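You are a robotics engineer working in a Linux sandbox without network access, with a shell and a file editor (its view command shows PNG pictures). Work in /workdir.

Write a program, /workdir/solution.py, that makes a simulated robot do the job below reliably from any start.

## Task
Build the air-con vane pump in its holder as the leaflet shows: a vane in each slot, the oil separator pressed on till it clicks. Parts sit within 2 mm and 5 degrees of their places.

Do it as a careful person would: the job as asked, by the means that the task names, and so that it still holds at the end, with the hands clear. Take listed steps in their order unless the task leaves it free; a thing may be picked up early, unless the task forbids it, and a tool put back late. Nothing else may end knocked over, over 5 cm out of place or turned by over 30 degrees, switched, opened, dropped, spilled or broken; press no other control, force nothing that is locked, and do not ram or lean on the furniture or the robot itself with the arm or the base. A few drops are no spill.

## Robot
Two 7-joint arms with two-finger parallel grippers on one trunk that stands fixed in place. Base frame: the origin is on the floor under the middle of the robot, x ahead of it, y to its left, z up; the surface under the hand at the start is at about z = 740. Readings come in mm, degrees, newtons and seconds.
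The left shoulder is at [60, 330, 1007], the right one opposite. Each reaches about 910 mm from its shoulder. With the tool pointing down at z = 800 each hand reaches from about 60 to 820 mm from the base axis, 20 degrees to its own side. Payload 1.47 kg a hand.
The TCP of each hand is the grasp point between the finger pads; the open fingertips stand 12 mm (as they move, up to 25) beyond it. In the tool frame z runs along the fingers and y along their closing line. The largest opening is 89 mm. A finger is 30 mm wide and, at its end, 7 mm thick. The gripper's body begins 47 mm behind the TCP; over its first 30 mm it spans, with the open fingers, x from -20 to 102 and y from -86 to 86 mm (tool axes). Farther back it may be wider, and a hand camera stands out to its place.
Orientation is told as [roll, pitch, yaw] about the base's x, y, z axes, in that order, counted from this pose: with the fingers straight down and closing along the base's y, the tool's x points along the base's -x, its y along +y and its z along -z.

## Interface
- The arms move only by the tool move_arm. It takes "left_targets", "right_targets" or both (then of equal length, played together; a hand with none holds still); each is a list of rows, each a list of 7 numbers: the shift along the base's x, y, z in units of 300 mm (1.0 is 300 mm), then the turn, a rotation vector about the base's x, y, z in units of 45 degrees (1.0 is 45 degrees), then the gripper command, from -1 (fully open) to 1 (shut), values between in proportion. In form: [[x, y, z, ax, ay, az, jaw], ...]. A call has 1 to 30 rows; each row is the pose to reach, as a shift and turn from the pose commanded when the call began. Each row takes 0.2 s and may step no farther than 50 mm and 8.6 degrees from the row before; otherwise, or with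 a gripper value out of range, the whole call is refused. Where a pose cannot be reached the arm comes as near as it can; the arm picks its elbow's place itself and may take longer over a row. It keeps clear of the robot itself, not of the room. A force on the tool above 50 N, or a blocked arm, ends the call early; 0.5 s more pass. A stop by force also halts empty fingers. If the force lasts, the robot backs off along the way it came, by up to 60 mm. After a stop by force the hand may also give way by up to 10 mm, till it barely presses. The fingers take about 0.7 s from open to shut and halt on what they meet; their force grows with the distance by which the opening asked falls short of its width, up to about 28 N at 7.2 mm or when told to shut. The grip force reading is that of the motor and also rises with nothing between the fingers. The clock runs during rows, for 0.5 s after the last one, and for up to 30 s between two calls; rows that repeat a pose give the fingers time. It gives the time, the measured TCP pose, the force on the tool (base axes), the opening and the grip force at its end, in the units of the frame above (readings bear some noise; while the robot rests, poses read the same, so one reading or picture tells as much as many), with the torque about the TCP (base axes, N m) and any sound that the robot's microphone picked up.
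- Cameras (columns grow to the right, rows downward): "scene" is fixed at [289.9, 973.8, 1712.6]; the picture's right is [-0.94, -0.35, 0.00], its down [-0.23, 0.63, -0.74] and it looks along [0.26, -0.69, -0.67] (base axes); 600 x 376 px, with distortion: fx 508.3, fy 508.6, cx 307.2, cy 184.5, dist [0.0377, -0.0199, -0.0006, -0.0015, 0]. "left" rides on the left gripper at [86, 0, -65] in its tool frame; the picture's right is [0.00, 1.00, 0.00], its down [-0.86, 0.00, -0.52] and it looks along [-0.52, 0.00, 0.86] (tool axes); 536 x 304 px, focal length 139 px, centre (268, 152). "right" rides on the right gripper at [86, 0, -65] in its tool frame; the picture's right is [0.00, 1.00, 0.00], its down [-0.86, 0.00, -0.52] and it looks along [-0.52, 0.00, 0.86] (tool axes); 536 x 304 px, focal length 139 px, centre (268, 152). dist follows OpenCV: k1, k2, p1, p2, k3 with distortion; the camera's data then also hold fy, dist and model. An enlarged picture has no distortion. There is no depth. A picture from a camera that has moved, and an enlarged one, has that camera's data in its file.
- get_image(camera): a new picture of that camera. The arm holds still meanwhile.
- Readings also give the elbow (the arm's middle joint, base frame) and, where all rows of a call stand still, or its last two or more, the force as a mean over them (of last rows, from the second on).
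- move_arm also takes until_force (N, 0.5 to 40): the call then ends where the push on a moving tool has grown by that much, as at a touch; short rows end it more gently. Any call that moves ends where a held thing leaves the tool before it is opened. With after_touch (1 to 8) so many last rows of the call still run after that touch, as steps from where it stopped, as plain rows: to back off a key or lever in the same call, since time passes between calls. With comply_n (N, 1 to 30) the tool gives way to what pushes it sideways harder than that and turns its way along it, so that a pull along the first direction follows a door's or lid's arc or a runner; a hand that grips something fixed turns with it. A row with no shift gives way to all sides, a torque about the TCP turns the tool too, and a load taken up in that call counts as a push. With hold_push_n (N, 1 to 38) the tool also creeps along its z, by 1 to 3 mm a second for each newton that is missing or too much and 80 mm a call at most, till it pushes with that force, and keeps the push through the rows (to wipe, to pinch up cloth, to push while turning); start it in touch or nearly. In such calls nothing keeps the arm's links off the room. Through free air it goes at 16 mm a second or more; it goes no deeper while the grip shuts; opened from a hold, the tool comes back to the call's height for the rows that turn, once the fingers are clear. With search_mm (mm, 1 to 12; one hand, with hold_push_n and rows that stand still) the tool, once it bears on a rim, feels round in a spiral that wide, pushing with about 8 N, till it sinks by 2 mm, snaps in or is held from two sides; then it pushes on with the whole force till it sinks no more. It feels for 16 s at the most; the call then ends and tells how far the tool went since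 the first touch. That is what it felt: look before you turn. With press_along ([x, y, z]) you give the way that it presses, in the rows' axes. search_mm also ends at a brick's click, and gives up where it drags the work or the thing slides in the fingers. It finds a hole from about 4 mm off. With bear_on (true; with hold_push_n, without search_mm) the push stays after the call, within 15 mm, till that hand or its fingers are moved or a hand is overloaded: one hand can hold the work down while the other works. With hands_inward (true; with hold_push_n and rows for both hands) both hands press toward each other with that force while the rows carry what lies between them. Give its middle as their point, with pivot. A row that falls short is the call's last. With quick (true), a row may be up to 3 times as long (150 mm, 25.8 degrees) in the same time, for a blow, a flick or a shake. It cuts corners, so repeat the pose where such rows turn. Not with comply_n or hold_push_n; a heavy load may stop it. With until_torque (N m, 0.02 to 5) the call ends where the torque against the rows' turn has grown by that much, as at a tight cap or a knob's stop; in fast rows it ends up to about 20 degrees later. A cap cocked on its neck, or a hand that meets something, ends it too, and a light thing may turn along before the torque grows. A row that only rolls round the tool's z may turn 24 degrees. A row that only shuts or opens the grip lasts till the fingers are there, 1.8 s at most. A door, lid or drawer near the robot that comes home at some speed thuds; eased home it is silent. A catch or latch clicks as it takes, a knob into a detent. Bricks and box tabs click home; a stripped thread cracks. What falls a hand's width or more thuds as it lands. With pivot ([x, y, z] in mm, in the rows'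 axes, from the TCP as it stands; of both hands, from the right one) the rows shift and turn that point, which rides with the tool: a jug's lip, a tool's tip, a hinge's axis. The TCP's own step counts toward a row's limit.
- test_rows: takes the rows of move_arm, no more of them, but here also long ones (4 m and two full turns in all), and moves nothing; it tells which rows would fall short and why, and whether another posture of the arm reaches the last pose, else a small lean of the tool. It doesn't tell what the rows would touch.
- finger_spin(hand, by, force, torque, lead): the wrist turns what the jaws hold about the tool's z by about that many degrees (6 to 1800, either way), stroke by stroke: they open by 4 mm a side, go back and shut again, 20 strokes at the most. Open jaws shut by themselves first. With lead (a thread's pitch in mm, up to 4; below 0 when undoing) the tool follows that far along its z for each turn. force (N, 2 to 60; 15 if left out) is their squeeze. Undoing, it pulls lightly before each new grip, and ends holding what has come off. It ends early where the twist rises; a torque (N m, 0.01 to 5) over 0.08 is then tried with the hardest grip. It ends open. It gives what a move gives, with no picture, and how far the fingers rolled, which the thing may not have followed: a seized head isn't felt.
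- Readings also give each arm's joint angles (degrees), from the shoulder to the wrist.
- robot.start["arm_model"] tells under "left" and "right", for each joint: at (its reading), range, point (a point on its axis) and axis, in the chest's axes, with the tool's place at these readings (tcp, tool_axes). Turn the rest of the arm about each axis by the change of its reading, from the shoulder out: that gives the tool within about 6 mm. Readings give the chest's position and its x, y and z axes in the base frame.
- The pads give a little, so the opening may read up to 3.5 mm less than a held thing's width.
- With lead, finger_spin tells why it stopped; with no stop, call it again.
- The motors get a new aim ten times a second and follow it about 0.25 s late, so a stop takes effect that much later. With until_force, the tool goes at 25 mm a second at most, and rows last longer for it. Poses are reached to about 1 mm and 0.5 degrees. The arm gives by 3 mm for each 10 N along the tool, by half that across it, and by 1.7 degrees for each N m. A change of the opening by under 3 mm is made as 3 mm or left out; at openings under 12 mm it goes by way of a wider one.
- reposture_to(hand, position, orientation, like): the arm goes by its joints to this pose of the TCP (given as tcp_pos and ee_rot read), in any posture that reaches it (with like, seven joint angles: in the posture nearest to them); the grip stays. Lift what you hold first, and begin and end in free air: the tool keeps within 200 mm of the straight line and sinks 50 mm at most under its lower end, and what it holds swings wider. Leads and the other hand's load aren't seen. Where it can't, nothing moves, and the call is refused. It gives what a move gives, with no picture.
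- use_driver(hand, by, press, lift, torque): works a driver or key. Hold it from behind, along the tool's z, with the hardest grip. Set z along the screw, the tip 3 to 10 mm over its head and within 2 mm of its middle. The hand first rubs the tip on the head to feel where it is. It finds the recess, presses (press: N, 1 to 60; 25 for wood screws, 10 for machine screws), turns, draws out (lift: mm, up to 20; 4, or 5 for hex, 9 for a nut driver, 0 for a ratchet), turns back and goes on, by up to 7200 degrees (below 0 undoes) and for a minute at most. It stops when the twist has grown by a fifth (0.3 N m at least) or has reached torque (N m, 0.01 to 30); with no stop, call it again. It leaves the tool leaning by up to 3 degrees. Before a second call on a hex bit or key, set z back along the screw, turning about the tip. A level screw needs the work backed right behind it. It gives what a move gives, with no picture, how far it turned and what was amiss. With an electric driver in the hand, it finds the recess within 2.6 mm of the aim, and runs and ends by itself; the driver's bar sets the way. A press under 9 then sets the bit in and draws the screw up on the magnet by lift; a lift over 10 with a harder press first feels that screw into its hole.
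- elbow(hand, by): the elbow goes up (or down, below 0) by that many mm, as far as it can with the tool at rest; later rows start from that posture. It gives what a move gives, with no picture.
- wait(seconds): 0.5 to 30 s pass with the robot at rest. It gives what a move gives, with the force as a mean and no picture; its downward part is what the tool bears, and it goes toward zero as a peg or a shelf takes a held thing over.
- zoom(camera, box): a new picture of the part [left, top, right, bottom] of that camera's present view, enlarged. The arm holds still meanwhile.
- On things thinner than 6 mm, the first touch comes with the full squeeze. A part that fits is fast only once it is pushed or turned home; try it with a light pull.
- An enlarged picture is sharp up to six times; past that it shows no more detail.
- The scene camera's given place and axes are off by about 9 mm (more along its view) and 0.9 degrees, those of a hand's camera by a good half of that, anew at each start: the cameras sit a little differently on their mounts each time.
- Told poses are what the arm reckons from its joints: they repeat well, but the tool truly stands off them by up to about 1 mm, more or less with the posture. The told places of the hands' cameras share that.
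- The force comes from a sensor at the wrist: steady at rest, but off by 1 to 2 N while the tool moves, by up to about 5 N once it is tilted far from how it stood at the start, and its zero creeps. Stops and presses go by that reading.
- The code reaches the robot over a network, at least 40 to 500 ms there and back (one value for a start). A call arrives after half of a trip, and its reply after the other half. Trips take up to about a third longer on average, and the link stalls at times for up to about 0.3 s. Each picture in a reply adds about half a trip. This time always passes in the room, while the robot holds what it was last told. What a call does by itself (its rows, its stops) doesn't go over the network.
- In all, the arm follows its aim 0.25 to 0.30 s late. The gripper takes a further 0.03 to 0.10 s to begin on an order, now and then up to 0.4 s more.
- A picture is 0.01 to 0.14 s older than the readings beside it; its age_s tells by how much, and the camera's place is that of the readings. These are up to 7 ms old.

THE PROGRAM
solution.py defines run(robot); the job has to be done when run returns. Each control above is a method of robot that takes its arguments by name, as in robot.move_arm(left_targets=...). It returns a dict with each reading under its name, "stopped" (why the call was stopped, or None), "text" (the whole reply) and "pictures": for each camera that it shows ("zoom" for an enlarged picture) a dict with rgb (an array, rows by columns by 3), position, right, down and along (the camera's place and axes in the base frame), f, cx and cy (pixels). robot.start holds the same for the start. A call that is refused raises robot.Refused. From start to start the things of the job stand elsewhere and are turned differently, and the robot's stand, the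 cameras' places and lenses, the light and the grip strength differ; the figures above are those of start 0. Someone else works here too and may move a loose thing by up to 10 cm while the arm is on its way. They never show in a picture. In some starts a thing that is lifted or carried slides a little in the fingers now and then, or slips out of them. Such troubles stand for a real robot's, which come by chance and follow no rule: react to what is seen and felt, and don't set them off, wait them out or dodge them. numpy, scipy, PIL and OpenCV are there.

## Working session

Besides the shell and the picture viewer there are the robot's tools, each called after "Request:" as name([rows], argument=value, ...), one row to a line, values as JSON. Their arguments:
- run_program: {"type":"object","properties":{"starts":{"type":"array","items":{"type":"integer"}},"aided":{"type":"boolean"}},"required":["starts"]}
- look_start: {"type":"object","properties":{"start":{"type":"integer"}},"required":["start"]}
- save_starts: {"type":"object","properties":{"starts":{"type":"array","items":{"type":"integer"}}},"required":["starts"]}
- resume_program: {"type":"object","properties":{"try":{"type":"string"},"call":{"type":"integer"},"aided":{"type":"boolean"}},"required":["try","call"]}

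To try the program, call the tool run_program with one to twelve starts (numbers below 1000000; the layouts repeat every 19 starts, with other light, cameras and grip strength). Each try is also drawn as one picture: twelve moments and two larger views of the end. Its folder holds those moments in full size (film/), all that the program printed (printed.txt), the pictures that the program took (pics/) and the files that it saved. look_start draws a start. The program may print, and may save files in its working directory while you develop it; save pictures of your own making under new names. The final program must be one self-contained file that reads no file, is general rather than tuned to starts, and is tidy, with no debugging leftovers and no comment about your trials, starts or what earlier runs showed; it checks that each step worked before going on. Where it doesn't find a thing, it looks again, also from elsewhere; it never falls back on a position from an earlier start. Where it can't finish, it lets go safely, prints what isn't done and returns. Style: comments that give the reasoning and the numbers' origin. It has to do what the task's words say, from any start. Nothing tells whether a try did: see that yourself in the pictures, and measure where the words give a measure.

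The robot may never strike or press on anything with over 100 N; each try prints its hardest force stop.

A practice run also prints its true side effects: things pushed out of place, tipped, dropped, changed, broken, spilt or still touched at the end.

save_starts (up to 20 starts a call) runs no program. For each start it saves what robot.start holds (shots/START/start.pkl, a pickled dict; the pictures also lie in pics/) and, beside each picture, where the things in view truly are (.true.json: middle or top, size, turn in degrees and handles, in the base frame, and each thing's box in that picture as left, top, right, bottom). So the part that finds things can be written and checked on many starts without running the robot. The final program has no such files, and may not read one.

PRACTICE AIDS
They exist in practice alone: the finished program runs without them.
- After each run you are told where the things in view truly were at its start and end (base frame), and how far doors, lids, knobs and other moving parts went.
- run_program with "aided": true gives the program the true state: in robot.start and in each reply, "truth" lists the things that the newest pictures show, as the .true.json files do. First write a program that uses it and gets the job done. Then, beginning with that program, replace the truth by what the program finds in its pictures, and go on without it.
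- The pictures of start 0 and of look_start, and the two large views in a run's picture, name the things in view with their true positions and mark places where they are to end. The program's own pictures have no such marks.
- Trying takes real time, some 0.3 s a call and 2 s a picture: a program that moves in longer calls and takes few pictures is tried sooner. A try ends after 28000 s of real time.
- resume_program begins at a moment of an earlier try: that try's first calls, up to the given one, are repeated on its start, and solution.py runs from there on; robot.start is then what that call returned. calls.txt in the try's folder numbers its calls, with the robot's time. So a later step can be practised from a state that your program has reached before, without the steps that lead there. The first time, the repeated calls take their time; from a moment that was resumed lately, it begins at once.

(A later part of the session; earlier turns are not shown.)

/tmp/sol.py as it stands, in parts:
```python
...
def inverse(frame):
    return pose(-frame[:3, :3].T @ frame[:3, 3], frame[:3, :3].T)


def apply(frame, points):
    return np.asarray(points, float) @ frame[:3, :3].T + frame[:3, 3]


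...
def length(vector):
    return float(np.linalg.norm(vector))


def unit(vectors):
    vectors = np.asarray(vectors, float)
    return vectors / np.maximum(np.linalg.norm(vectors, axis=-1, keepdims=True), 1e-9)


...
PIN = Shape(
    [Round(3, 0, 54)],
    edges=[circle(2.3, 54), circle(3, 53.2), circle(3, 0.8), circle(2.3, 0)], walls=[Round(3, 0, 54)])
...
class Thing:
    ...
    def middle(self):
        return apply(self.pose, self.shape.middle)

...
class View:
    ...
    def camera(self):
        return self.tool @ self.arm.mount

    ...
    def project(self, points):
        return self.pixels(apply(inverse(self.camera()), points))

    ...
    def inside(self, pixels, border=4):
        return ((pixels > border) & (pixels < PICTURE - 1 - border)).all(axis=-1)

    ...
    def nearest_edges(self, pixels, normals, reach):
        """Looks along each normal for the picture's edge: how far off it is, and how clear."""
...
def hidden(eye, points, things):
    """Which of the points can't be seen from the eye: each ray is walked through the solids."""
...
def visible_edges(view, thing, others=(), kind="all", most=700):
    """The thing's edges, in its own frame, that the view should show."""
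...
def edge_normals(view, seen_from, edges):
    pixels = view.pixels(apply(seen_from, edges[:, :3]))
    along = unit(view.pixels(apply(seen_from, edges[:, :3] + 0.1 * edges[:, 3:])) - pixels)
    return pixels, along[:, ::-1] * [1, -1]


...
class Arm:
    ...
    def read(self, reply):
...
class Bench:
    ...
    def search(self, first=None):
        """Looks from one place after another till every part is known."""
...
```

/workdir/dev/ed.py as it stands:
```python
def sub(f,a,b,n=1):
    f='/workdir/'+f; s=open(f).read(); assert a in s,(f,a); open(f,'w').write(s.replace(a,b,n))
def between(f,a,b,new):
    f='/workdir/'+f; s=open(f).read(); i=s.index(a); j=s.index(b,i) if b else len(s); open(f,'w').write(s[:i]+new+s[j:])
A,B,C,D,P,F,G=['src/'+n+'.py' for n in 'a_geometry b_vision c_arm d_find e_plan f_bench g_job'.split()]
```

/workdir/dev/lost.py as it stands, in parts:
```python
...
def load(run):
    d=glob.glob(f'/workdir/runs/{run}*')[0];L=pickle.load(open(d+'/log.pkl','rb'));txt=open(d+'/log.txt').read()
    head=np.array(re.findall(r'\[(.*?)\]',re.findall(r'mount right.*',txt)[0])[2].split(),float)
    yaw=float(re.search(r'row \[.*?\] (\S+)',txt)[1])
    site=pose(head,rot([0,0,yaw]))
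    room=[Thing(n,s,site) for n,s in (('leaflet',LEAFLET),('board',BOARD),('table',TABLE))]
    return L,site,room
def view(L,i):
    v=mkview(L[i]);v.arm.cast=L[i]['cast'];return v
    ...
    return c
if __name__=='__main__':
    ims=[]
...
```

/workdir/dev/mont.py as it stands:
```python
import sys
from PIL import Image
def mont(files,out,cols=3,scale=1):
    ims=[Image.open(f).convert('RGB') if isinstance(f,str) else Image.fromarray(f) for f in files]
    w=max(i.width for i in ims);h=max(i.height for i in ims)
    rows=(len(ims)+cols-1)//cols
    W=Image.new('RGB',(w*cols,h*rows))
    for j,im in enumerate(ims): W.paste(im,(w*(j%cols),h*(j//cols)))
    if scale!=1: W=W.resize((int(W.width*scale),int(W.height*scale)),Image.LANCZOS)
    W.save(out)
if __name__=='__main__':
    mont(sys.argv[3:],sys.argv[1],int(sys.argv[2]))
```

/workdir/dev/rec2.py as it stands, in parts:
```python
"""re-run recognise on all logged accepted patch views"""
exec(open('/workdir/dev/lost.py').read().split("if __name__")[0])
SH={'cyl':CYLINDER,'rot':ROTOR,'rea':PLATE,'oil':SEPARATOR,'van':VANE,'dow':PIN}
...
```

```bash
cd /workdir; for s in 88 97 98 ; do echo "=== $s"; grep -E "DROP|TROUBLE|patch.*dowel|measure dowel|gripped dowel" runs/022_start$s/log.txt | cut -c1-150 | head -70; done
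```

```text
=== 88
[199s c89 v30] measure dowel pin 1 [581.62 155.36 751.98] [-0.22 -0.3  -0.09] 0.85
[210s c97 v30] gripped dowel pin 1 5.90 6 [ 0.1  0.2 -0.2]
[216s c100 v30] DROP dowel pin 1 0.36 [11.46 56.3  62.33]
[220s c103 v30] TROUBLE the dowel pin 1 has slipped out of the fingers
[228s c108 v31] measure dowel pin 1 [644.2   33.2  789.06] [-0.   -0.   -0.19] 0.45
[231s c111 v32] measure dowel pin 1 [646.59  33.06 789.08] [0.   0.   0.01] 0.50
[236s c114 v33] measure dowel pin 1 [642.77  33.25 788.97] [ 0.   -0.    0.02] 0.35
[236s c114 v33] TROUBLE the dowel pin 1 isn't where it was
[247s c119 v34] measure dowel pin 1 [642.93  45.52 789.01] [-0.   0.  -0.2] 0.40
[251s c122 v35] measure dowel pin 1 [645.35  47.68 789.21] [-0.   -0.   -0.06] 0.34
[251s c122 v35] TROUBLE the dowel pin 1 isn't where it was
[262s c127 v36] measure dowel pin 1 [632.36  42.37 788.85] [-0.   -0.   -0.23] 0.30
[267s c130 v37] measure dowel pin 1 [581.76 155.22 751.92] [ 0.03 -0.07 -0.09] 0.22
[273s c135 v39] patch [605.39  99.39 780.  ] 1 (0.87 [608.86  97.49 779.  ] 0.00 ['dowel pin 1'])
[278s c138 v40] measure dowel pin 1 [608.56  97.3  752.  ] [0.   0.   0.13] 0.88
[288s c141 v41] measure dowel pin 1 [609.05  97.62 752.03] [ 0.   -0.    0.11] 0.90
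[300s c149 v41] gripped dowel pin 1 5.90 6 [0.2 0.2 0.1]
[390s c210 v47] measure dowel pin 2 [526.79 155.17 752.02] [-0.33 -0.53 -0.09] 0.83
[402s c218 v47] gripped dowel pin 2 5.90 6 [ 0.2 -0.1  0.2]
[812s c471 v76] TROUBLE the vane 4 has slipped out of the fingers
[961s c550 v87] DROP vane 5 0.76 [ -8.74 -52.29  68.69]
[965s c553 v87] TROUBLE the vane 5 has slipped out of the fingers
[1016s c572 v91] TROUBLE no hand can take the vane 5 as it lies
[1175s c652 v100] DROP rear plate 0.05 [-123.14 -164.79   78.9 ]
[1178s c654 v100] TROUBLE the rear plate has slipped out of the fingers
=== 97
[181s c86 v29] measure dowel pin 1 [581.55 205.84 751.96] [ 0.11 -0.08  0.01] 0.90
[191s c94 v29] gripped dowel pin 1 5.90 6 [-0.3  0.1 -0.6]
[196s c97 v29] DROP dowel pin 1 0.77 [33.88 10.08 63.05]
[200s c100 v29] TROUBLE the dowel pin 1 has slipped out of the fingers
[207s c105 v30] measure dowel pin 1 [581.88 205.66 751.97] [-0.44 -0.81  0.01] 0.28
[213s c110 v32] patch [ 513.11 -135.53  780.  ] 1 (0.12 [ 517.4  -159.15  771.16] 90.00 ['dowel pin 1'])
[216s c112 v33] patch [ 486.41 -123.46  780.  ] 1 (0.42 [ 484.13 -140.31  771.  ] 90.00 ['dowel pin 1'])
[226s c116 v34] measure dowel pin 1 [ 449.7  -149.46  767.51] [68.63 70.23 70.11] 0.17
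[226s c116 v34] TROUBLE the dowel pin 1 isn't where it was
[236s c121 v35] measure dowel pin 1 [581.89 205.66 751.96] [ 0.13 -0.96  0.01] 0.28
[247s c129 v37] patch [ 471.26 -132.95  780.  ] 1 (0.00 [ 475.67 -118.61  743.13] 90.00 ['dowel pin 1'])
[255s c135 v39] patch [621.06 156.58 780.  ] 1 (0.71 [625.57 142.07 778.98] 0.00 ['dowel pin 1'])
[264s c139 v40] measure dowel pin 1 [618.84 134.09 751.97] [-0.   -0.    0.13] 0.22
[264s c139 v40] TROUBLE the dowel pin 1 isn't where it was
[269s c143 v41] measure dowel pin 1 [581.79 205.86 751.91] [ 0.25 -0.8   0.01] 0.28
[275s c148 v43] patch [ 508.56 -129.29  780.  ] 1 (0.03 [ 510.43 -156.57  759.71] 90.00 ['dowel pin 1'])
[278s c150 v44] patch [ 484.55 -109.21  780.  ] 1 (0.17 [ 465.31 -126.98  771.04] 90.00 ['dowel pin 1'])
[292s c158 v47] patch [620.94 156.8  780.  ] 1 (0.69 [625.4  141.69 778.98] 0.00 ['dowel pin 1'])
[301s c162 v48] measure dowel pin 1 [623.07 131.99 751.98] [ 0.   -0.    0.76] 0.42
[324s c165 v49] measure dowel pin 1 [630.46 129.54 751.96] [-0.    0.    0.74] 0.24
[324s c165 v49] TROUBLE the dowel pin 1 isn't where it was
[330s c169 v50] measure dowel pin 1 [581.59 205.77 751.87] [ 0.08 -0.77  0.01] 0.26
[336s c174 v52] patch [ 506.87 -127.48  780.  ] 1 (0.02 [ 508.54 -152.99  760.4 ] 77.65 ['dowel pin 1'])
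[341s c178 v54] patch [ 463.75 -120.72  780.  ] 1 (0.12 [ 437.49 -168.53  742.83] 90.00 ['dowel pin 1'])
[355s c186 v57] patch [620.72 157.38 780.  ] 1 (0.71 [625.39 142.5  778.98] 0.00 ['dowel pin 1'])
[367s c190 v58] measure dowel pin 1 [617.05 133.11 751.98] [0.   0.   0.16] 0.22
[367s c190 v58] TROUBLE the dowel pin 1 isn't where it was
[372s c194 v59] measure dowel pin 1 [581.6  205.53 751.78] [-0.38  0.38  0.01] 0.25
[380s c199 v61] patch [ 508.27 -129.14  780.  ] 1 (0.14 [ 517.47 -163.19  755.04] 90.00 ['dowel pin 1'])
[382s c201 v62] patch [ 482.33 -117.91  780.  ] 1 (0.00 [ 481.8  -158.99  742.59] 90.00 ['dowel pin 1'])
[385s c203 v63] patch [ 461.14 -120.16  780.  ] 1 (0.11 [ 438.33 -168.    742.83] 90.00 ['dowel pin 1'])
[388s c205 v64] patch [ 484.59 -109.09  780.  ] 1 (0.14 [ 464.75 -127.77  769.9 ] 90.00 ['dowel pin 1'])
[398s c211 v66] patch [620.66 156.83 780.  ] 1 (0.70 [625.29 141.97 778.98] 0.00 ['dowel pin 1'])
[407s c215 v67] measure dowel pin 1 [617.37 134.64 751.98] [-0.   0.  -0.2] 0.33
[407s c215 v67] TROUBLE the dowel pin 1 isn't where it was
[413s c219 v68] measure dowel pin 1 [581.63 205.65 751.85] [-0.02 -1.06  0.01] 0.26
[419s c224 v70] patch [ 508.12 -128.96  780.  ] 1 (0.38 [ 518.67 -144.78  771.01] 90.00 ['dowel pin 1'])
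[429s c228 v71] measure dowel pin 1 [ 496.77 -144.72  771.1 ] [74.63 60.22 60.26] 0.31
[429s c228 v71] TROUBLE the dowel pin 1 isn't where it was
[438s c233 v72] measure dowel pin 1 [581.76 205.73 751.8 ] [-0.3  -0.86  0.01] 0.25
[450s c241 v75] patch [473.33  49.96 780.  ] 1 (0.46 [473.56  44.05 766.99] 0.00 ['dowel pin 1'])
[459s c245 v76] measure dowel pin 1 [479.5   49.28 739.92] [ 0. -0. -0.] 0.45
[463s c248 v77] measure dowel pin 1 [477.97  58.63 739.9 ] [0.   0.   0.01] 0.31
[463s c248 v77] TROUBLE the dowel pin 1 isn't where it was
[469s c252 v78] measure dowel pin 1 [581.44 205.78 751.78] [ 0.04 -0.71  0.01] 0.26
[475s c257 v80] patch [664.65 106.25 780.  ] 1 (0.50 [652.66 104.36 778.98] 0.00 ['dowel pin 1'])
[481s c260 v81] measure dowel pin 1 [644.21  95.02 751.98] [-0.    0.    0.12] 0.59
[481s c260 v81] TROUBLE no hand can take the dowel pin 1 as it lies
[506s c264 v82] measure dowel pin 1 [638.53  90.44 751.98] [0.   0.   0.12] 0.42
[506s c264 v82] TROUBLE no hand can take the dowel pin 1 as it lies
[531s c268 v83] measure dowel pin 1 [635.12  90.48 751.98] [-0.   -0.    0.12] 0.69
[531s c268 v83] TROUBLE no hand can take the dowel pin 1 as it lies
[588s c292 v84] TROUBLE the dowel pin 1 doesn't go home
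=== 98
[190s c89 v31] measure dowel pin 1 [631.74 155.15 751.68] [-0.29 -0.31  0.17] 0.71
[201s c97 v31] gripped dowel pin 1 6.00 6 [-0.2  0.5  0.7]
[206s c100 v31] DROP dowel pin 1 0.50 [24.75 28.53 61.87]
[209s c102 v31] TROUBLE the dowel pin 1 has slipped out of the fingers
[216s c107 v32] measure dowel pin 1 [631.92 155.25 751.68] [0.22 0.03 0.16] 0.22
[359s c169 v54] patch [ 520.6 -195.4  780. ] 1 (0.38 [ 529.22 -174.18  766.78] 90.00 ['dowel pin 1'])
[366s c172 v55] measure dowel pin 1 [ 512.16 -174.46  766.32] [61.56 80.14 80.13] 0.40
[373s c175 v56] measure dowel pin 1 [ 505.46 -172.73  766.72] [60.3  81.76 81.83] 0.29
[373s c175 v56] TROUBLE the dowel pin 1 isn't where it was
[384s c181 v57] measure dowel pin 1 [631.82 155.18 751.7 ] [0.04 0.06 0.16] 0.22
[515s c237 v76] patch [ 520.6  -195.36  780.  ] 1 (0.53 [ 533.67 -174.63  769.38] 90.00 ['dowel pin 1'])
[520s c240 v77] measure dowel pin 1 [ 518.5  -177.46  769.44] [53.56 89.48 89.49] 0.29
[520s c240 v77] TROUBLE the dowel pin 1 isn't where it was
[530s c245 v78] measure dowel pin 1 [631.73 155.2  751.72] [0.16 0.12 0.16] 0.21
[615s c286 v91] patch [629.55 -24.65 780.  ] 1 (0.12 [647.1  -15.39 785.45] 90.00 ['dowel pin 1'])
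[674s c309 v100] patch [ 520.41 -194.74  780.  ] 1 (0.51 [ 506.23 -159.31  742.52] 81.40 ['dowel pin 1'])
[681s c312 v101] measure dowel pin 1 [ 484.76 -143.51  738.91] [75.47 39.73 45.8 ] 0.68
[681s c312 v101] TROUBLE no hand can take the dowel pin 1 as it lies
[699s c316 v102] measure dowel pin 1 [ 486.11 -143.21  741.61] [81.98 44.15 44.46] 0.62
[699s c316 v102] TROUBLE no hand can take the dowel pin 1 as it lies
[717s c320 v103] measure dowel pin 1 [ 481.38 -144.25  741.8 ] [82.21 43.5  43.8 ] 0.42
[717s c320 v103] TROUBLE no hand can take the dowel pin 1 as it lies
[733s c324 v104] measure dowel pin 1 [ 483.68 -144.93  741.92] [82.06 43.93 44.23] 0.50
[733s c324 v104] TROUBLE no hand can take the dowel pin 1 as it lies
[750s c328 v105] measure dowel pin 1 [ 485.24 -144.08  741.58] [82.56 42.56 42.85] 0.46
[750s c328 v105] TROUBLE no hand can take the dowel pin 1 as it lies
[767s c332 v106] measure dowel pin 1 [ 484.75 -141.9   741.25] [83.37 40.23 40.54] 0.57
[767s c332 v106] TROUBLE no hand can take the dowel pin 1 as it lies
[786s c336 v107] measure dowel pin 1 [ 481.58 -143.83  742.53] [82.54 42.6  42.9 ] 0.56
[786s c336 v107] TROUBLE no hand can take the dowel pin 1 as it lies
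[805s c340 v108] measure dowel pin 1 [ 483.75 -144.75  743.54] [82.16 43.63 43.9 ] 0.37
[805s c340 v108] TROUBLE no hand can take the dowel pin 1 as it lies
[823s c344 v109] measure dowel pin 1 [ 485.48 -143.69  742.97] [82.01 44.07 44.38] 0.60
[823s c344 v109] TROUBLE no hand can take the dowel pin 1 as it lies
```

```bash
cd /workdir; cat dev/off.py dev/show.py dev/raw.py; for s in 96 99 102 105 106; do echo "=== $s"; grep -E "DROP dowel|patch.*dowel|measure dowel|gripped dowel" runs/022_start$s/log.txt | cut -c1-150 | head -12; done
```

```text
"""offline helpers"""
import glob,json,pickle,sys,numpy as np,cv2
sys.path.insert(0,'/workdir/dev')
from mont import mont
np.set_printoptions(precision=2,suppress=True,linewidth=200)
src=''.join(open(f).read() for f in sorted(glob.glob('/workdir/src/*.py')))
open('/tmp/sol.py','w').write(src)
exec(compile(src,'/tmp/sol.py','exec'))
class FA: pass
def mkview(e,mount=None):
    a=FA();a.gap=e['gap'];a.tool=e['tool'] if 'tool' in e else pose(e['p'],e['R']);a.mount=mount if mount is not None else e.get('mount',NOMINAL_MOUNT);a.side=e['side']
    return View(e['pic'],a)
def truth(start):
    T={}
    for f in glob.glob(f'/workdir/shots/{start%19}/pics/*.true.json'):
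        for t in json.load(open(f))['things']: T[t['name']]=t
    return T
HEADS={1:(697,90),4:(697,90)}
def head_of(start):
    T=truth(start)
    if 'compressor front head' in T: return np.array(T['compressor front head']['centre'][:2])
    return np.array(HEADS[start%19],float)
def draw(view,things,k=2,others=(),img=None):
    im=cv2.resize(view.rgb if img is None else img,None,fx=k,fy=k,interpolation=cv2.INTER_CUBIC)
    for t in things:
        e=visible_edges(view,t,[o for o in [*things,*others] if o is not t])
        for p in view.project(apply(t.pose,e[:,:3])):
            cv2.circle(im,tuple(np.round((p+.5)*k*16-8).astype(int)),12,(0,255,0),-1,cv2.LINE_AA,4)
    return im
"""show.py run_dir v1 v2 ... : overlays of the last fit(s) of those views -> dev/a.png"""
exec(open('/workdir/dev/off.py').read())
d=glob.glob(f'/workdir/runs/{sys.argv[1]}*')[0]
L=pickle.load(open(d+'/log.pkl','rb'))
ids=[];raw=False;cols=4;k=1
for a in sys.argv[2:]:
    if a=='raw': raw=True
    elif a[0]=='c': cols=int(a[1:])
    elif a[0]=='k': k=int(a[1:])
    elif '-' in a: ids+=range(int(a.split('-')[0]),int(a.split('-')[1])+1)
    else: ids.append(int(a))
ims=[]
for i in ids:
    if i>=len(L): break
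    e=L[i];v=mkview(e);im=cv2.resize(v.rgb,None,fx=k,fy=k,interpolation=cv2.INTER_CUBIC)
    if not raw:
        last={}
        for f in e['fits']:
            n=f['before'][0][0]
            if n not in last or len(e['fits'])<8 or f['share']>last[n]['share']: last[n]=f
        if len(e['fits'])>=8: last={0:max(last.values(),key=lambda f:f['share'])}
        for f,c in zip(last.values(),[(0,255,0),(0,200,255),(255,255,0),(255,0,255)]):
            mv=f['after']@inverse(f['before'][0][1])
            ts=[Thing('',globals()[n],mv@p) for n,p in f['before']];os_=[Thing('',globals()[n],p) for n,p in f['others']]
            for t in ts:
                ed=visible_edges(v,t,[*ts,*os_])
                for p in v.project(apply(t.pose,ed[:,:3])):
                    cv2.circle(im,tuple(np.round((p+.5)*k*16-8).astype(int)),10,c,-1,cv2.LINE_AA,4)
    cv2.putText(im,str(i),(4,16),0,.55,(255,255,0),2);ims.append(im)
mont(ims,'/workdir/dev/a.png',cols,min(1,1700/(536*k*cols)))
exec(open('/workdir/dev/off.py').read())
ims=[]
for a in sys.argv[1:]:
    r,i=a.split(':'); L=pickle.load(open(glob.glob(f'/workdir/runs/{r}*')[0]+'/log.pkl','rb'))
    for k in i.split(','):
        im=L[int(k)]['pic']['rgb'].copy(); cv2.putText(im,r[-2:]+':'+k,(4,16),0,.55,(255,255,0),2); ims.append(im)
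mont(ims,'/workdir/dev/a.png',3,1)
=== 96
[192s c96 v34] measure dowel pin 1 [681.93 204.92 751.91] [-0.17  0.01 -0.17] 0.82
[200s c102 v34] gripped dowel pin 1 6.00 6 [0.6 0.2 0.1]
[204s c105 v34] DROP dowel pin 1 0.44 [10.16 57.49 61.65]
[215s c113 v35] measure dowel pin 1 [741.64  92.25 789.08] [ 0.    0.   -0.13] 0.48
[218s c116 v36] measure dowel pin 1 [740.54  91.1  789.4 ] [ 8.62 -3.06 -3.06] 0.62
[223s c119 v37] measure dowel pin 1 [747.98  86.33 789.32] [ 8.97 -0.12 -2.78] 0.40
[227s c123 v38] measure dowel pin 1 [745.43  79.08 789.49] [10.68  1.7  -2.57] 0.48
[238s c127 v39] measure dowel pin 1 [746.68  79.82 789.5 ] [12.83  0.51 -2.67] 0.61
[247s c135 v39] gripped dowel pin 1 0.00 6 [ 0.2  0.1 -0.4]
[259s c142 v40] measure dowel pin 1 [726.54  93.26 788.91] [ 0.    0.   -0.04] 0.27
[263s c145 v41] measure dowel pin 1 [682.11 204.99 751.87] [-0.01 -0.07 -0.17] 0.30
[267s c150 v43] patch [704.77 149.49 780.  ] 1 (0.72 [707.54 146.77 778.92] 0.00 ['dowel pin 1'])
=== 99
[177s c89 v31] measure dowel pin 1 [681.19 205.15 751.9 ] [-0.25  0.01 -0.17] 0.87
[183s c94 v31] gripped dowel pin 1 6.10 6 [-0.1 -0.2  0. ]
[265s c156 v37] measure dowel pin 2 [626.99 205.4  751.92] [ 0.16 -0.13 -0.18] 0.85
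[274s c164 v37] gripped dowel pin 2 5.50 6 [-0.1 -0.2 -0.1]
[279s c167 v37] DROP dowel pin 2 0.44 [-55.6   57.59  61.41]
[288s c174 v38] measure dowel pin 2 [626.9  205.27 751.87] [-0.08  0.02 -0.18] 0.17
[294s c179 v40] patch [643.09 144.99 780.  ] 1 (0.93 [642.1  147.14 778.92] 0.00 ['dowel pin 2'])
[300s c182 v41] measure dowel pin 2 [641.91 147.56 751.91] [0.   0.   0.08] 0.93
[303s c185 v42] measure dowel pin 2 [641.89 147.69 751.91] [-0.    0.    0.22] 0.94
[313s c193 v42] gripped dowel pin 2 6.10 6 [ 0.1 -0.3 -0.2]
=== 102
[188s c99 v32] measure dowel pin 1 [581.67  54.44 752.12] [ 0.15 -0.43  0.15] 0.84
[195s c105 v32] gripped dowel pin 1 5.90 6 [0.  0.1 0.2]
[200s c108 v32] DROP dowel pin 1 0.21 [-0.23 84.88 62.85]
[217s c117 v33] measure dowel pin 1 [582.2   55.38 752.06] [ 0.04 -0.01  0.15] 0.20
[222s c122 v35] patch [596.79  24.45 780.  ] 1 (0.51 [599.56  24.61 779.08] 0.00 ['dowel pin 1'])
[228s c125 v36] measure dowel pin 1 [596.17  25.92 752.07] [-0.    0.    0.36] 0.88
[240s c130 v37] measure dowel pin 1 [595.56  25.09 752.1 ] [-0.    0.    0.33] 0.83
[250s c138 v37] gripped dowel pin 1 5.90 6 [-0.1  0.4  0.2]
[335s c200 v43] measure dowel pin 2 [526.94  54.51 752.12] [0.01 0.01 0.15] 0.83
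[345s c208 v43] gripped dowel pin 2 5.60 6 [-0.1  0.3  0.8]
=== 105
[162s c84 v30] measure dowel pin 1 [632.17 156.34 751.97] [-0.09 -0.4  -0.12] 0.83
[172s c92 v30] gripped dowel pin 1 6.00 6 [0.5 0.2 0.2]
[177s c95 v30] DROP dowel pin 1 0.04 [-11.18 104.99  62.6 ]
[188s c103 v31] measure dowel pin 1 [632.55 156.71 751.95] [ 0.48 -0.84 -0.12] 0.25
[194s c108 v33] patch [646.59 113.84 780.  ] 1 (0.41 [647.76 114.45 754.83] 90.00 ['dowel pin 1'])
[199s c111 v34] measure dowel pin 1 [641.18 140.98 754.84] [89.07 15.13 15.11] 0.53
[206s c114 v35] measure dowel pin 1 [638.81 139.35 754.85] [88.92 17.02 18.64] 0.85
[214s c119 v35] gripped dowel pin 1 0.00 6 [0.5 0.  0.1]
[224s c126 v36] measure dowel pin 1 [632.37 156.44 751.91] [ 0.09 -0.63 -0.12] 0.21
[231s c131 v38] patch [589.51  93.94 780.  ] 1 (0.53 [589.74  90.18 754.84] 90.00 ['dowel pin 1'])
[236s c134 v39] measure dowel pin 1 [578.38 115.   754.83] [88.75 17.67 17.99] 0.88
[243s c137 v40] measure dowel pin 1 [578.32 114.31 754.81] [88.74 17.85 18.35] 0.83
=== 106
[170s c85 v30] measure dowel pin 1 [631.89 154.63 751.59] [-0.22  0.05 -0.76] 0.80
[180s c93 v30] gripped dowel pin 1 5.60 6 [-0.2 -0.3  0.1]
[259s c150 v36] measure dowel pin 2 [577.13 154.66 751.61] [-0.1  -0.24 -0.76] 0.81
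[266s c155 v36] gripped dowel pin 2 6.00 6 [ 0.  -0.2  0. ]
[271s c158 v36] DROP dowel pin 2 0.04 [-70.94 104.    62.42]
[280s c165 v37] measure dowel pin 2 [577.07 154.44 751.6 ] [-0.18 -0.05 -0.77] 0.17
[287s c170 v39] patch [541.93 144.1  780.  ] 1 (0.48 [541.58 143.55 754.46] 90.00 ['dowel pin 2'])
[292s c173 v40] measure dowel pin 2 [515.76 150.29 754.47] [75.71 58.16 58.18] 0.43
[303s c177 v41] measure dowel pin 2 [514.97 148.77 754.37] [74.5  61.3  62.94] 0.82
[310s c182 v41] gripped dowel pin 2 5.60 6 [-0.8  0.4  1.5]
[345s c200 v43] gripped dowel pin 2 6.00 6 [-0.5 -3.2  0.1]
```

```bash
cd /workdir; python3 dev/raw.py 022_start105:33,34,38 022_start106:39,40 022_start102:35 022_start97:39,81 022_start98:76,101,91 022_start96:39
```

```text
(no output)
```

View /workdir/dev/a.png

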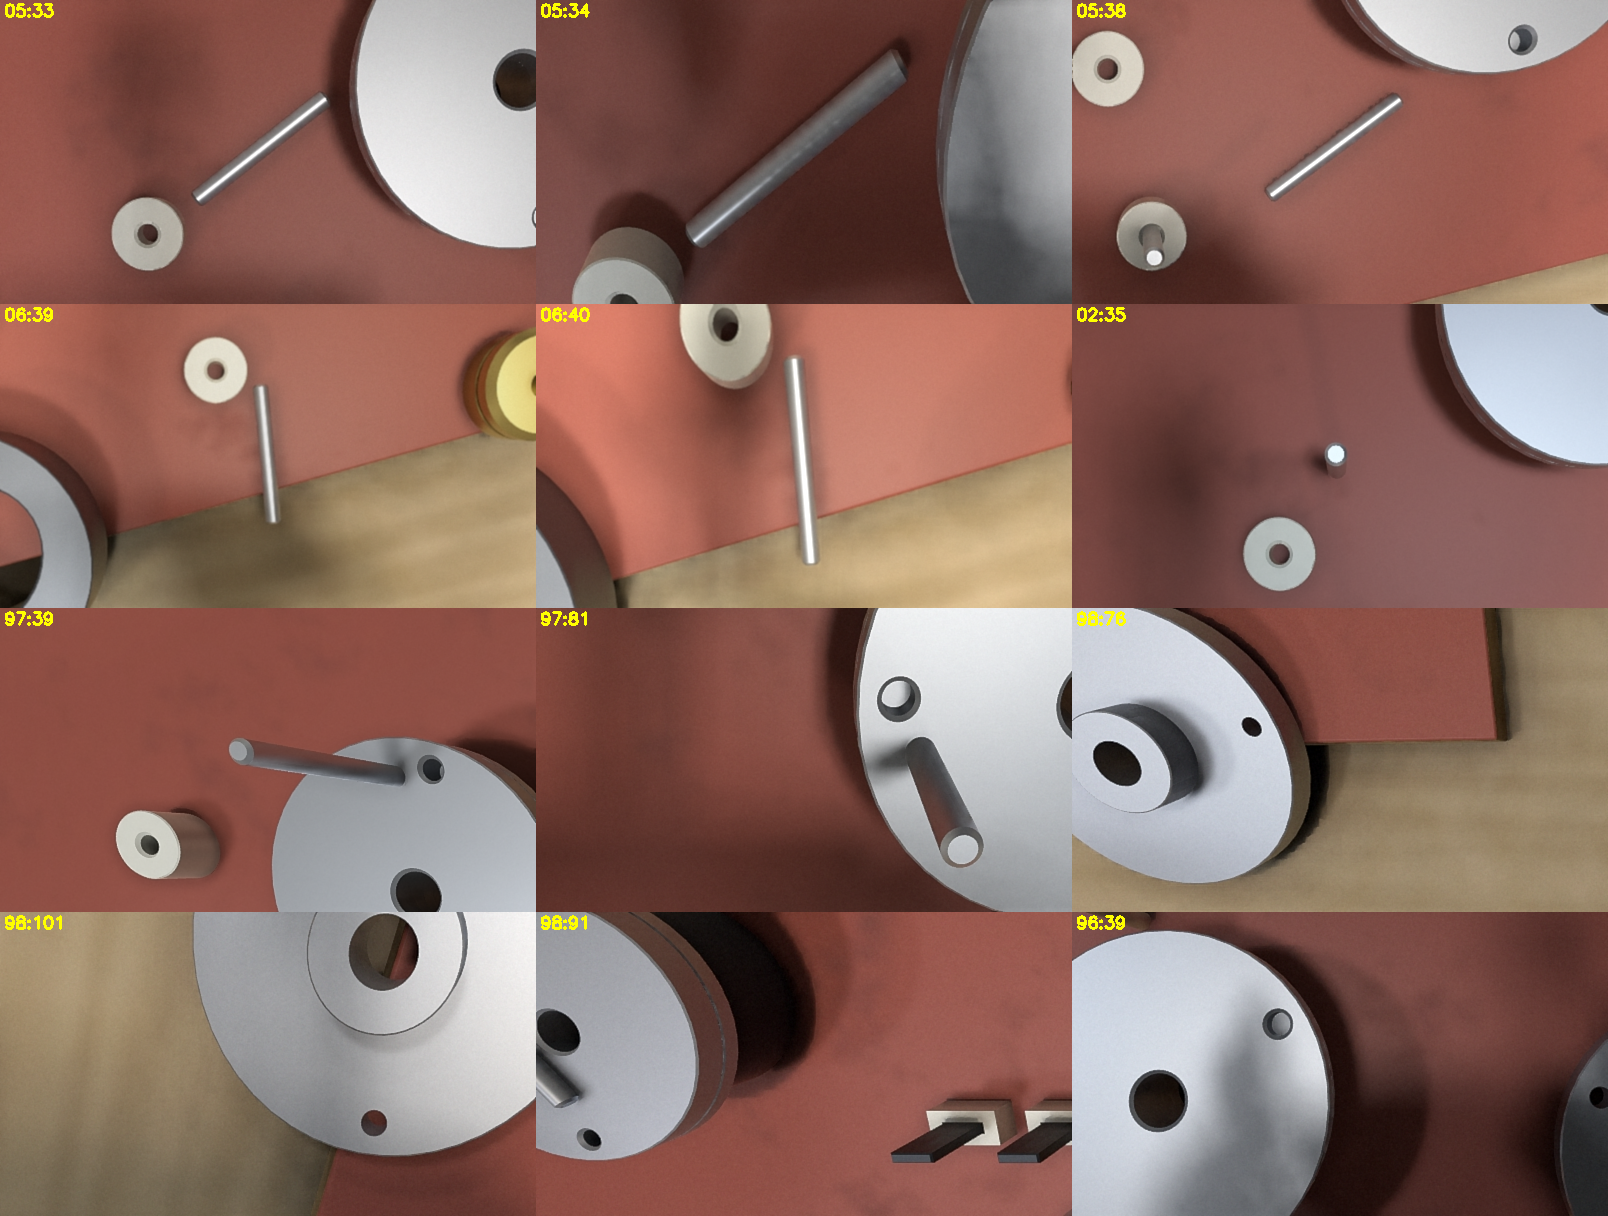

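```bash
cd /workdir; cat > dev/novel.py <<'EOF'
exec(open('/workdir/dev/lost.py').read().split("if __name__")[0])
from scipy.spatial import cKDTree
TRUE={88:[39,40,41],96:[43],99:[40,41,42],102:[35,36,37],105:[33,34,35,38,39,40],106:[39,40,41]}
FALSE={88:[31,32,33,34,35,36],96:[35,36,37,38,39,40],97:[33,34,70,71,75,76,77,80,81,82,83,39,47,48,49],98:[54,55,56,76,77,100,101,102,104,106,107,109]}
def feats(view,thing,others,room):
    to=inverse(view.camera())
    edges=visible_edges(view,thing,others)
    if not len(edges): return [0]*5
    pix,nor=edge_normals(view,to@thing.pose,edges)
    w=np.linalg.norm(view.project(apply(thing.pose,edges[:,:3]+edges[:,3:]))-pix,axis=1); w/=w.max()
    kp,kn=[],[]
    for o in others+room[1:2]:
        e=o.shape.edges(apply(inverse(o.pose),view.camera()[:3,3]))
        e=np.vstack([np.c_[e[:,:3]+s*e[:,3:],e[:,3:]] for s in (-1,-.5,0,.5,1)])
        p,n=edge_normals(view,to@o.pose,e); ok=view.inside(p)
        e=e[ok]
        if not len(e): continue
        vis=~hidden(view.camera()[:3,3],apply(o.pose,e[:,:3]),[*others])
        kp.append(p[ok][vis]);kn.append(n[ok][vis])
    old=np.zeros(len(edges),bool)
    if kp:
        kp,kn=np.vstack(kp),np.vstack(kn)
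        old=((np.linalg.norm(pix[:,None]-kp,axis=2)<5)&(np.abs(nor@kn.T)>0.9)).any(axis=1)
    out=[]
    c=0
    for reach in (1,3):
        off,cl=view.nearest_edges(pix,nor,reach); c=c+cl*(np.abs(off)<reach)/2
    # plain strength of slope across the edge
    steps=np.arange(-2,2.1,.5)
    wh=(pix[:,None]+steps[None,:,None]*nor[:,None]).astype(np.float32)
    sl=sum(cv2.remap(view.slopes[k],wh[...,0],wh[...,1],cv2.INTER_LINEAR)*nor[:,None,k,None] for k in (0,1))
    sl=np.linalg.norm(sl,axis=2).max(axis=1); s=sl**2/(sl**2+(4*view.grain)**2)
    return [c.mean(),(c*w).sum()/w.sum(),(c*w*~old).sum()/w.sum(),(s*w).sum()/w.sum(),(s*w*~old).sum()/w.sum()]
for name,D in (('TRUE',TRUE),('FALSE',FALSE)):
    print(name)
    for s,ids in D.items():
        L,site,room=load(f'022_start{s}');txt=open(f'/workdir/runs/022_start{s}/log.txt').read()
        for i in ids:
            v=view(L,i);fits=[f for f in L[i]['fits'] if f['before'][0][0]=='PIN']
            m=re.search(rf" v{i}\] patch \[.*?\] \d+ \([\d.]+ \[(.*?)\]",txt)
            if m:
                p=np.array(m[1].split(),float); f=min(fits,key=lambda f:length(apply(f['after'],PIN.middle)-p))
            else: f=fits[-1]
            others=[Thing(n,globals()[n],p) for n,p in f['others']]
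            print(s,i,'patch' if m else 'meas ',np.array(feats(v,Thing('',PIN,f['after']),others,room)))
EOF
python3 dev/novel.py
```

```text
TRUE
88 39 patch [0.87 0.92 0.92 0.96 0.96]
88 40 meas  [0.88 0.89 0.89 0.97 0.97]
88 41 meas  [0.9  0.89 0.89 0.96 0.96]
96 43 patch [0.72 0.78 0.78 0.94 0.94]
99 40 patch [0.93 0.9  0.9  0.98 0.98]
99 41 meas  [0.93 0.91 0.91 0.98 0.98]
99 42 meas  [0.94 0.92 0.92 0.97 0.97]
102 35 patch [0.51 0.3  0.3  0.5  0.5 ]
102 36 meas  [0.88 0.93 0.93 0.96 0.96]
102 37 meas  [0.83 0.81 0.81 0.93 0.93]
105 33 patch [0.47 0.47 0.47 0.75 0.75]
105 34 meas  [0.53 0.54 0.54 0.85 0.85]
105 35 meas  [0.85 0.86 0.84 0.96 0.92]
105 38 patch [0.58 0.58 0.58 0.86 0.86]
105 39 meas  [0.88 0.89 0.88 0.96 0.95]
105 40 meas  [0.83 0.83 0.83 0.93 0.93]
106 39 patch [0.49 0.5  0.5  0.81 0.81]
106 40 meas  [0.43 0.43 0.43 0.77 0.77]
106 41 meas  [0.82 0.82 0.82 0.91 0.91]
FALSE
88 31 meas  [0.45 0.4  0.39 0.62 0.57]
88 32 meas  [0.5  0.42 0.39 0.69 0.63]
88 33 meas  [0.35 0.31 0.14 0.47 0.26]
88 34 meas  [0.4  0.46 0.12 0.76 0.17]
88 35 meas  [0.34 0.44 0.1  0.77 0.2 ]
88 36 meas  [0.3  0.21 0.1  0.39 0.21]
96 35 meas  [0.48 0.42 0.23 0.64 0.41]
96 36 meas  [0.62 0.51 0.29 0.66 0.43]
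96 37 meas  [0.4  0.54 0.09 0.76 0.16]
96 38 meas  [0.48 0.46 0.32 0.64 0.44]
96 39 meas  [0.61 0.52 0.44 0.79 0.61]
96 40 meas  [0.27 0.28 0.13 0.51 0.28]
97 33 patch [0.42 0.41 0.34 0.61 0.5 ]
97 34 meas  [0.17 0.18 0.17 0.28 0.28]
97 70 patch [0.38 0.39 0.19 0.53 0.28]
97 71 meas  [0.31 0.29 0.14 0.41 0.23]
97 75 patch [0.48 0.47 0.13 0.65 0.3 ]
97 76 meas  [0.45 0.33 0.3  0.53 0.48]
97 77 meas  [0.31 0.32 0.29 0.49 0.45]
97 80 patch [0.56 0.54 0.54 0.85 0.85]
97 81 meas  [0.59 0.48 0.44 0.72 0.67]
97 82 meas  [0.42 0.46 0.17 0.74 0.3 ]
97 83 meas  [0.69 0.69 0.14 0.96 0.17]
97 39 patch [0.73 0.72 0.72 0.96 0.96]
97 47 patch [0.71 0.69 0.69 0.96 0.96]
97 48 meas  [0.42 0.42 0.35 0.69 0.57]
97 49 meas  [0.24 0.24 0.21 0.38 0.34]
98 54 patch [0.55 0.55 0.26 0.86 0.46]
98 55 meas  [0.4  0.38 0.27 0.61 0.44]
98 56 meas  [0.29 0.28 0.2  0.45 0.33]
98 76 patch [0.54 0.55 0.27 0.86 0.43]
98 77 meas  [0.29 0.29 0.17 0.51 0.33]
98 100 patch [0.52 0.53 0.32 0.87 0.58]
98 101 meas  [0.68 0.63 0.47 0.88 0.69]
98 102 meas  [0.62 0.59 0.47 0.91 0.7 ]
98 104 meas  [0.5  0.34 0.29 0.58 0.44]
98 106 meas  [0.57 0.55 0.4  0.91 0.67]
98 107 meas  [0.56 0.53 0.53 0.79 0.79]
98 109 meas  [0.6  0.61 0.46 0.91 0.71]
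```

```bash
cd /workdir; python3 - <<'EOF'
s=open('dev/novel.py').read()
s=s.replace("    return [c.mean(),","""    ax=unit(np.diff(view.project(apply(thing.pose,[[0,0,0],[0,0,54]])),axis=0)[0]); mid=view.project(thing.middle())
    isend=np.abs(nor@ax)>0.7
    g=np.where(isend,2+(edges[:,2]>27),((pix-mid)@[-ax[1],ax[0]]>0)*1)
    gs=[(s*w*~old)[g==k].sum()/w[g==k].sum() if (g==k).any() else np.nan for k in range(4)]
    return [*gs,c.mean(),""")
open('dev/novel2.py','w').write(s)
EOF
python3 dev/novel2.py
```

```text
TRUE
88 39 patch [0.92 0.99 0.94 1.   0.87 0.92 0.92 0.96 0.96]
88 40 meas  [0.98 0.96  nan 0.97 0.88 0.89 0.89 0.97 0.97]
88 41 meas  [0.94 0.98  nan 0.97 0.9  0.89 0.89 0.96 0.96]
96 43 patch [0.95 0.92 0.78 0.99 0.72 0.78 0.78 0.94 0.94]
99 40 patch [0.97 0.98 0.97 1.   0.93 0.9  0.9  0.98 0.98]
99 41 meas  [0.97 0.97 0.98 0.99 0.93 0.91 0.91 0.98 0.98]
99 42 meas  [0.98 0.96 0.94 0.99 0.94 0.92 0.92 0.97 0.97]
102 35 patch [0.52 0.55 0.99 0.34 0.51 0.3  0.3  0.5  0.5 ]
102 36 meas  [0.92 0.96 0.98 0.99 0.88 0.93 0.93 0.96 0.96]
102 37 meas  [0.93 0.91 0.81 0.96 0.83 0.81 0.81 0.93 0.93]
105 33 patch [0.85 0.63 0.68 0.95 0.47 0.47 0.47 0.75 0.75]
105 34 meas  [0.74 0.91 0.85 0.94 0.53 0.54 0.54 0.85 0.85]
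105 35 meas  [0.98 0.94 0.64 1.   0.85 0.86 0.84 0.96 0.92]
105 38 patch [0.78 0.98 0.94 0.54 0.58 0.58 0.58 0.86 0.86]
105 39 meas  [0.96 0.98 0.98 0.75 0.88 0.89 0.88 0.96 0.95]
105 40 meas  [0.95 0.93 0.9  0.96 0.83 0.83 0.83 0.93 0.93]
106 39 patch [0.9  0.81 0.71 0.64 0.49 0.5  0.5  0.81 0.81]
106 40 meas  [0.93 0.7  0.77 0.44 0.43 0.43 0.43 0.77 0.77]
106 41 meas  [0.95 0.95 0.72 0.99 0.82 0.82 0.82 0.91 0.91]
FALSE
88 31 meas  [0.08 0.95 0.6  0.59 0.45 0.4  0.39 0.62 0.57]
88 32 meas  [0.36 0.91 0.62 0.63 0.5  0.42 0.39 0.69 0.63]
88 33 meas  [0.12 0.27 0.48 0.34 0.35 0.31 0.14 0.47 0.26]
88 34 meas  [0.26 0.1  0.34 0.09 0.4  0.46 0.12 0.76 0.17]
88 35 meas  [0.37 0.17 0.4  0.   0.34 0.44 0.1  0.77 0.2 ]
88 36 meas  [0.17 0.24  nan 0.21 0.3  0.21 0.1  0.39 0.21]
96 35 meas  [0.28 0.38 0.99 0.51 0.48 0.42 0.23 0.64 0.41]
96 36 meas  [0.54 0.45  nan 0.31 0.62 0.51 0.29 0.66 0.43]
96 37 meas  [0.14 0.2  0.3  0.1  0.4  0.54 0.09 0.76 0.16]
96 38 meas  [0.36 0.34 0.31 0.65 0.48 0.46 0.32 0.64 0.44]
96 39 meas  [0.9  0.41 0.55 0.52 0.61 0.52 0.44 0.79 0.61]
96 40 meas  [0.22 0.16  nan 0.45 0.27 0.28 0.13 0.51 0.28]
97 33 patch [0.37 0.57 0.24 0.72 0.42 0.41 0.34 0.61 0.5 ]
97 34 meas  [0.41 0.32 0.16 0.05 0.17 0.18 0.17 0.28 0.28]
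97 70 patch [0.56 0.21 0.24 0.   0.38 0.39 0.19 0.53 0.28]
97 71 meas  [0.28 0.25 0.22 0.06 0.31 0.29 0.14 0.41 0.23]
97 75 patch [0.35 0.15 0.17 0.54 0.48 0.47 0.13 0.65 0.3 ]
97 76 meas  [0.55 0.42 0.49 0.47 0.45 0.33 0.3  0.53 0.48]
97 77 meas  [0.62 0.37 0.42 0.35 0.31 0.32 0.29 0.49 0.45]
97 80 patch [0.96 0.94  nan 0.48 0.56 0.54 0.54 0.85 0.85]
97 81 meas  [0.55 0.9  0.55 0.55 0.59 0.48 0.44 0.72 0.67]
97 82 meas  [0.66 0.15 0.3  0.11 0.42 0.46 0.17 0.74 0.3 ]
97 83 meas  [0.39 0.    nan 0.15 0.69 0.69 0.14 0.96 0.17]
97 39 patch [0.94 0.96  nan 0.99 0.73 0.72 0.72 0.96 0.96]
97 47 patch [0.94 0.96  nan 0.99 0.71 0.69 0.69 0.96 0.96]
97 48 meas  [0.56 0.53 0.8  0.55 0.42 0.42 0.35 0.69 0.57]
97 49 meas  [0.38 0.28 0.69 0.22 0.24 0.24 0.21 0.38 0.34]
98 54 patch [0.21 0.39 0.92 0.8  0.55 0.55 0.26 0.86 0.46]
98 55 meas  [0.42 0.29 0.71 0.6  0.4  0.38 0.27 0.61 0.44]
98 56 meas  [0.22 0.37 0.16 0.62 0.29 0.28 0.2  0.45 0.33]
98 76 patch [0.27 0.33 0.78 0.83 0.54 0.55 0.27 0.86 0.43]
98 77 meas  [0.33 0.26 0.33 0.47 0.29 0.29 0.17 0.51 0.33]
98 100 patch [0.68 0.55 0.69 0.51 0.52 0.53 0.32 0.87 0.58]
98 101 meas  [ nan 0.52 0.75 0.82 0.68 0.63 0.47 0.88 0.69]
98 102 meas  [0.7  0.51 0.85 0.8  0.62 0.59 0.47 0.91 0.7 ]
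98 104 meas  [ nan 0.45 0.47 0.   0.5  0.34 0.29 0.58 0.44]
98 106 meas  [0.94 0.44 0.77 0.88 0.57 0.55 0.4  0.91 0.67]
98 107 meas  [ nan 0.83 0.46 0.9  0.56 0.53 0.53 0.79 0.79]
98 109 meas  [0.79 0.53 0.86 0.8  0.6  0.61 0.46 0.91 0.71]
```

```bash
cd /workdir; grep -n -E "rotor" runs/022_start106/log.txt | head -20 | cut -c1-200; grep -B8 -A6 "didn't shut on the rotor" runs/022_start106/log.txt | cut -c1-220; grep -h "gripped rotor" runs/0[12]*/log.txt | awk '{print $6,$7}' | sort | uniq -c | sort -k1nr | head -20
```

```text
27:[143s c80 v28] patch [807.42 274.66 780.  ] 1 (0.84 [790.4  263.83 798.7 ] 0.00 ['rotor'])
98:[487s c297 v55] measure rotor [790.02 263.89 751.7 ] [0.   0.   1.37] 0.72
99:[487s c297 v55] plan rotor left [  0.56  -0.   107.96] 16.00 0 14
100:[493s c300 v56] measure rotor [789.96 263.57 751.71] [-0.   0.   1.3] 0.79
101:[504s c308 v56] gripped rotor 0.00 14 [ 1.1 -1.   0.8]
102:[505s c309 v56] TROUBLE the fingers didn't shut on the rotor
107:[512s c316 v58] patch [734.44 269.48 780.  ] 1 (0.80 [741.29 271.01 776.63] 90.00 ['rotor'])
109:[526s c319 v59] measure rotor [787.41 280.42 776.71] [ 54.48 -74.58 -38.91] 0.80
110:[526s c319 v59] plan rotor left [ 6.2  11.22 57.  ] 90.00 0 50
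112:[532s c322 v60] measure rotor [786.8  280.02 776.7 ] [  0.61 -90.42  16.56] 0.84
113:[541s c327 v60] gripped rotor 49.60 50 [-1.1 -0.7  0.8]
117:[576s c345 v62] gripped rotor 13.60 14 [ 0.  -2.3 -0.1]
123:[604s c364 v65] inspect rotor [-0.03  0.   -0.61 -0.11  0.04  0.88] 0.47
188:[1058s c603 v133] rotor [-0.02  0.06  0.   -0.    0.   -0.22] 0.50
240:[1402s c788 v178] rotor [-0.03  0.01  0.   -0.   -0.   -0.03] 0.30
253:[1458s c822 v182] rotor [-0.06  0.01  0.    0.   -0.    1.15] 0.34
265:[1504s c853 v185] rotor [-0.03  0.06  0.   -0.    0.   -0.8 ] 0.54
279:[1561s c888 v189] rotor [0.01 0.11 0.   0.   0.   0.15] 0.57
286:[1586s c905 v192] rotor [-0.01  0.08  0.    0.    0.    0.09] 0.60
[468s c284 v53] pump [-0.08 -0.25  0.12  0.    0.   -0.63] 0.64
[476s c289 v53] down [-0.26 -0.3  -0.04  0.04 -0.09  0.12] [-0.5  0.1  0.3] [0.09 0.23 0.05] short -0.04
[482s c294 v54] pump [ 0.17 -0.77 -0.03  0.    0.    0.11] 0.62
[482s c294 v54] inspect cylinder [-0.08  0.07 -0.43  0.03 -0.1  -0.2 ] 0.63
[487s c297 v55] measure rotor [790.02 263.89 751.7 ] [0.   0.   1.37] 0.72
[487s c297 v55] plan rotor left [  0.56  -0.   107.96] 16.00 0 14
[493s c300 v56] measure rotor [789.96 263.57 751.71] [-0.   0.   1.3] 0.79
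[504s c308 v56] gripped rotor 0.00 14 [ 1.1 -1.   0.8]
[505s c309 v56] TROUBLE the fingers didn't shut on the rotor
[512s c316 v58] ends 0.98 0.10
[512s c316 v58] ends 0.10 0.95
[512s c316 v58] ends 0.69 0.09
[512s c316 v58] ends 0.94 0.06
[512s c316 v58] patch [734.44 269.48 780.  ] 1 (0.80 [741.29 271.01 776.63] 90.00 ['rotor'])
[526s c319 v59] ends 0.98 0.09
     19 14.00 14
      9 13.60 14
      8 14.10 14
      7 13.90 14
      5 13.70 14
      2 0.00 14
      2 49.60 50
      1 49.70 50
      1 49.80 50
```

```bash
cd /workdir; grep -l "gripped rotor 0.00" runs/*/log.txt; sed -n '296,309p' runs/022_start106/joints.txt | cut -c1-120; grep -h "plan rotor" runs/0[12]*/log.txt | awk '{print $6,$(NF-2),$NF}' | sort | uniq -c | sort -k1nr; python3 dev/show.py 022_start106 55-58 c2; grep -n "def between" -A12 dev/ed.py; cat runs/022_start106/calls.txt | sed -n '298,310p' | cut -c1-250
```

```text
runs/017_start66/log.txt
runs/022_start106/log.txt
359 move_arm [399, 560, 1000] [3, -15, -34, 125, -9, 68, -6] [26, 361, 1301] [648, 42, 865] [44, 46, -17, 70, 13, 58, 3]
360 move_arm [399, 560, 1000] [3, -15, -34, 125, -9, 68, -6] [26, 361, 1301] [649, 42, 863] [44, 46, -17, 70, 13, 57, 3]
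361 move_arm [399, 560, 1000] [3, -15, -34, 125, -9, 68, -6] [26, 361, 1301] [648, 42, 919] [43, 44, -17, 66, 12, 64, 4]
362 move_arm [399, 560, 1000] [3, -15, -34, 125, -9, 68, -6] [26, 361, 1301] [648, 42, 919] [43, 44, -17, 65, 12, 65, 4]
363 wait [399, 560, 1000] [3, -15, -34, 125, -9, 68, -6] [26, 361, 1301] [648, 42, 919] [43, 44, -17, 65, 12, 65, 4] [24
365 reposture_to [399, 560, 1000] [3, -15, -34, 125, -9, 68, -6] [26, 361, 1301] [649, 42, 918] [35, 44, -4, 64, 2, 65, 
366 reposture_to [399, 560, 1000] [3, -15, -34, 125, -9, 68, -6] [26, 361, 1301] [649, 42, 919] [25, 44, 13, 64, -12, 66
367 move_arm [399, 560, 1000] [3, -15, -34, 125, -9, 68, -6] [26, 361, 1301] [399, -380, 960] [-4, -25, -4, 142, -2, 62,
368 move_arm [399, 560, 1000] [3, -15, -34, 125, -9, 68, -6] [26, 361, 1301] [400, -379, 960] [-4, -24, -4, 142, -2, 62,
369 move_arm [598, -52, 856] [36, 44, -2, 72, 2, 64, -56] [255, 189, 1182] [400, -379, 960] [-4, -24, -4, 142, -2, 62, -
370 wait [598, -52, 856] [36, 44, -2, 72, 2, 64, -56] [255, 189, 1182] [400, -379, 960] [-4, -24, -4, 142, -2, 62, -7] [
372 move_arm [598, -52, 856] [36, 44, -2, 72, 2, 64, -56] [255, 189, 1182] [400, -379, 960] [-4, -24, -4, 142, -2, 62, -
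373 move_arm [597, -53, 826] [36, 47, -1, 72, 2, 62, -55] [262, 184, 1170] [400, -379, 960] [-4, -24, -4, 142, -2, 62, -
374 move_arm [597, -52, 800] [36, 48, -1, 73, 2, 59, -55] [266, 181, 1162] [400, -379, 960] [-4, -24, -4, 142, -2, 62, -
     13 left 0.00 14
      6 right 0.00 14
      5 left 16.00 14
      5 left 32.00 14
      5 left 8.00 14
      4 left 24.00 14
      4 left 90.00 50
      3 left 103.16] 0
      3 right 16.00 14
      2 right 8.00 14
      1 left 105.01] 0
3:def between(f,a,b,new):
4-    f='/workdir/'+f; s=open(f).read(); i=s.index(a); j=s.index(b,i) if b else len(s); open(f,'w').write(s[:i]+new+s[j:])
5-A,B,C,D,P,F,G=['src/'+n+'.py' for n in 'a_geometry b_vision c_arm d_find e_plan f_bench g_job'.split()]
298 491.7 s move_arm
299 492.8 s wait
300 493.0 s zoom
301 495.6 s move_arm
302 496.7 s move_arm
303 498.6 s move_arm
304 499.5 s move_arm
305 500.4 s move_arm
306 501.3 s move_arm
307 502.4 s move_arm
308 503.6 s wait
309 504.9 s move_arm
310 506.2 s move_arm
```

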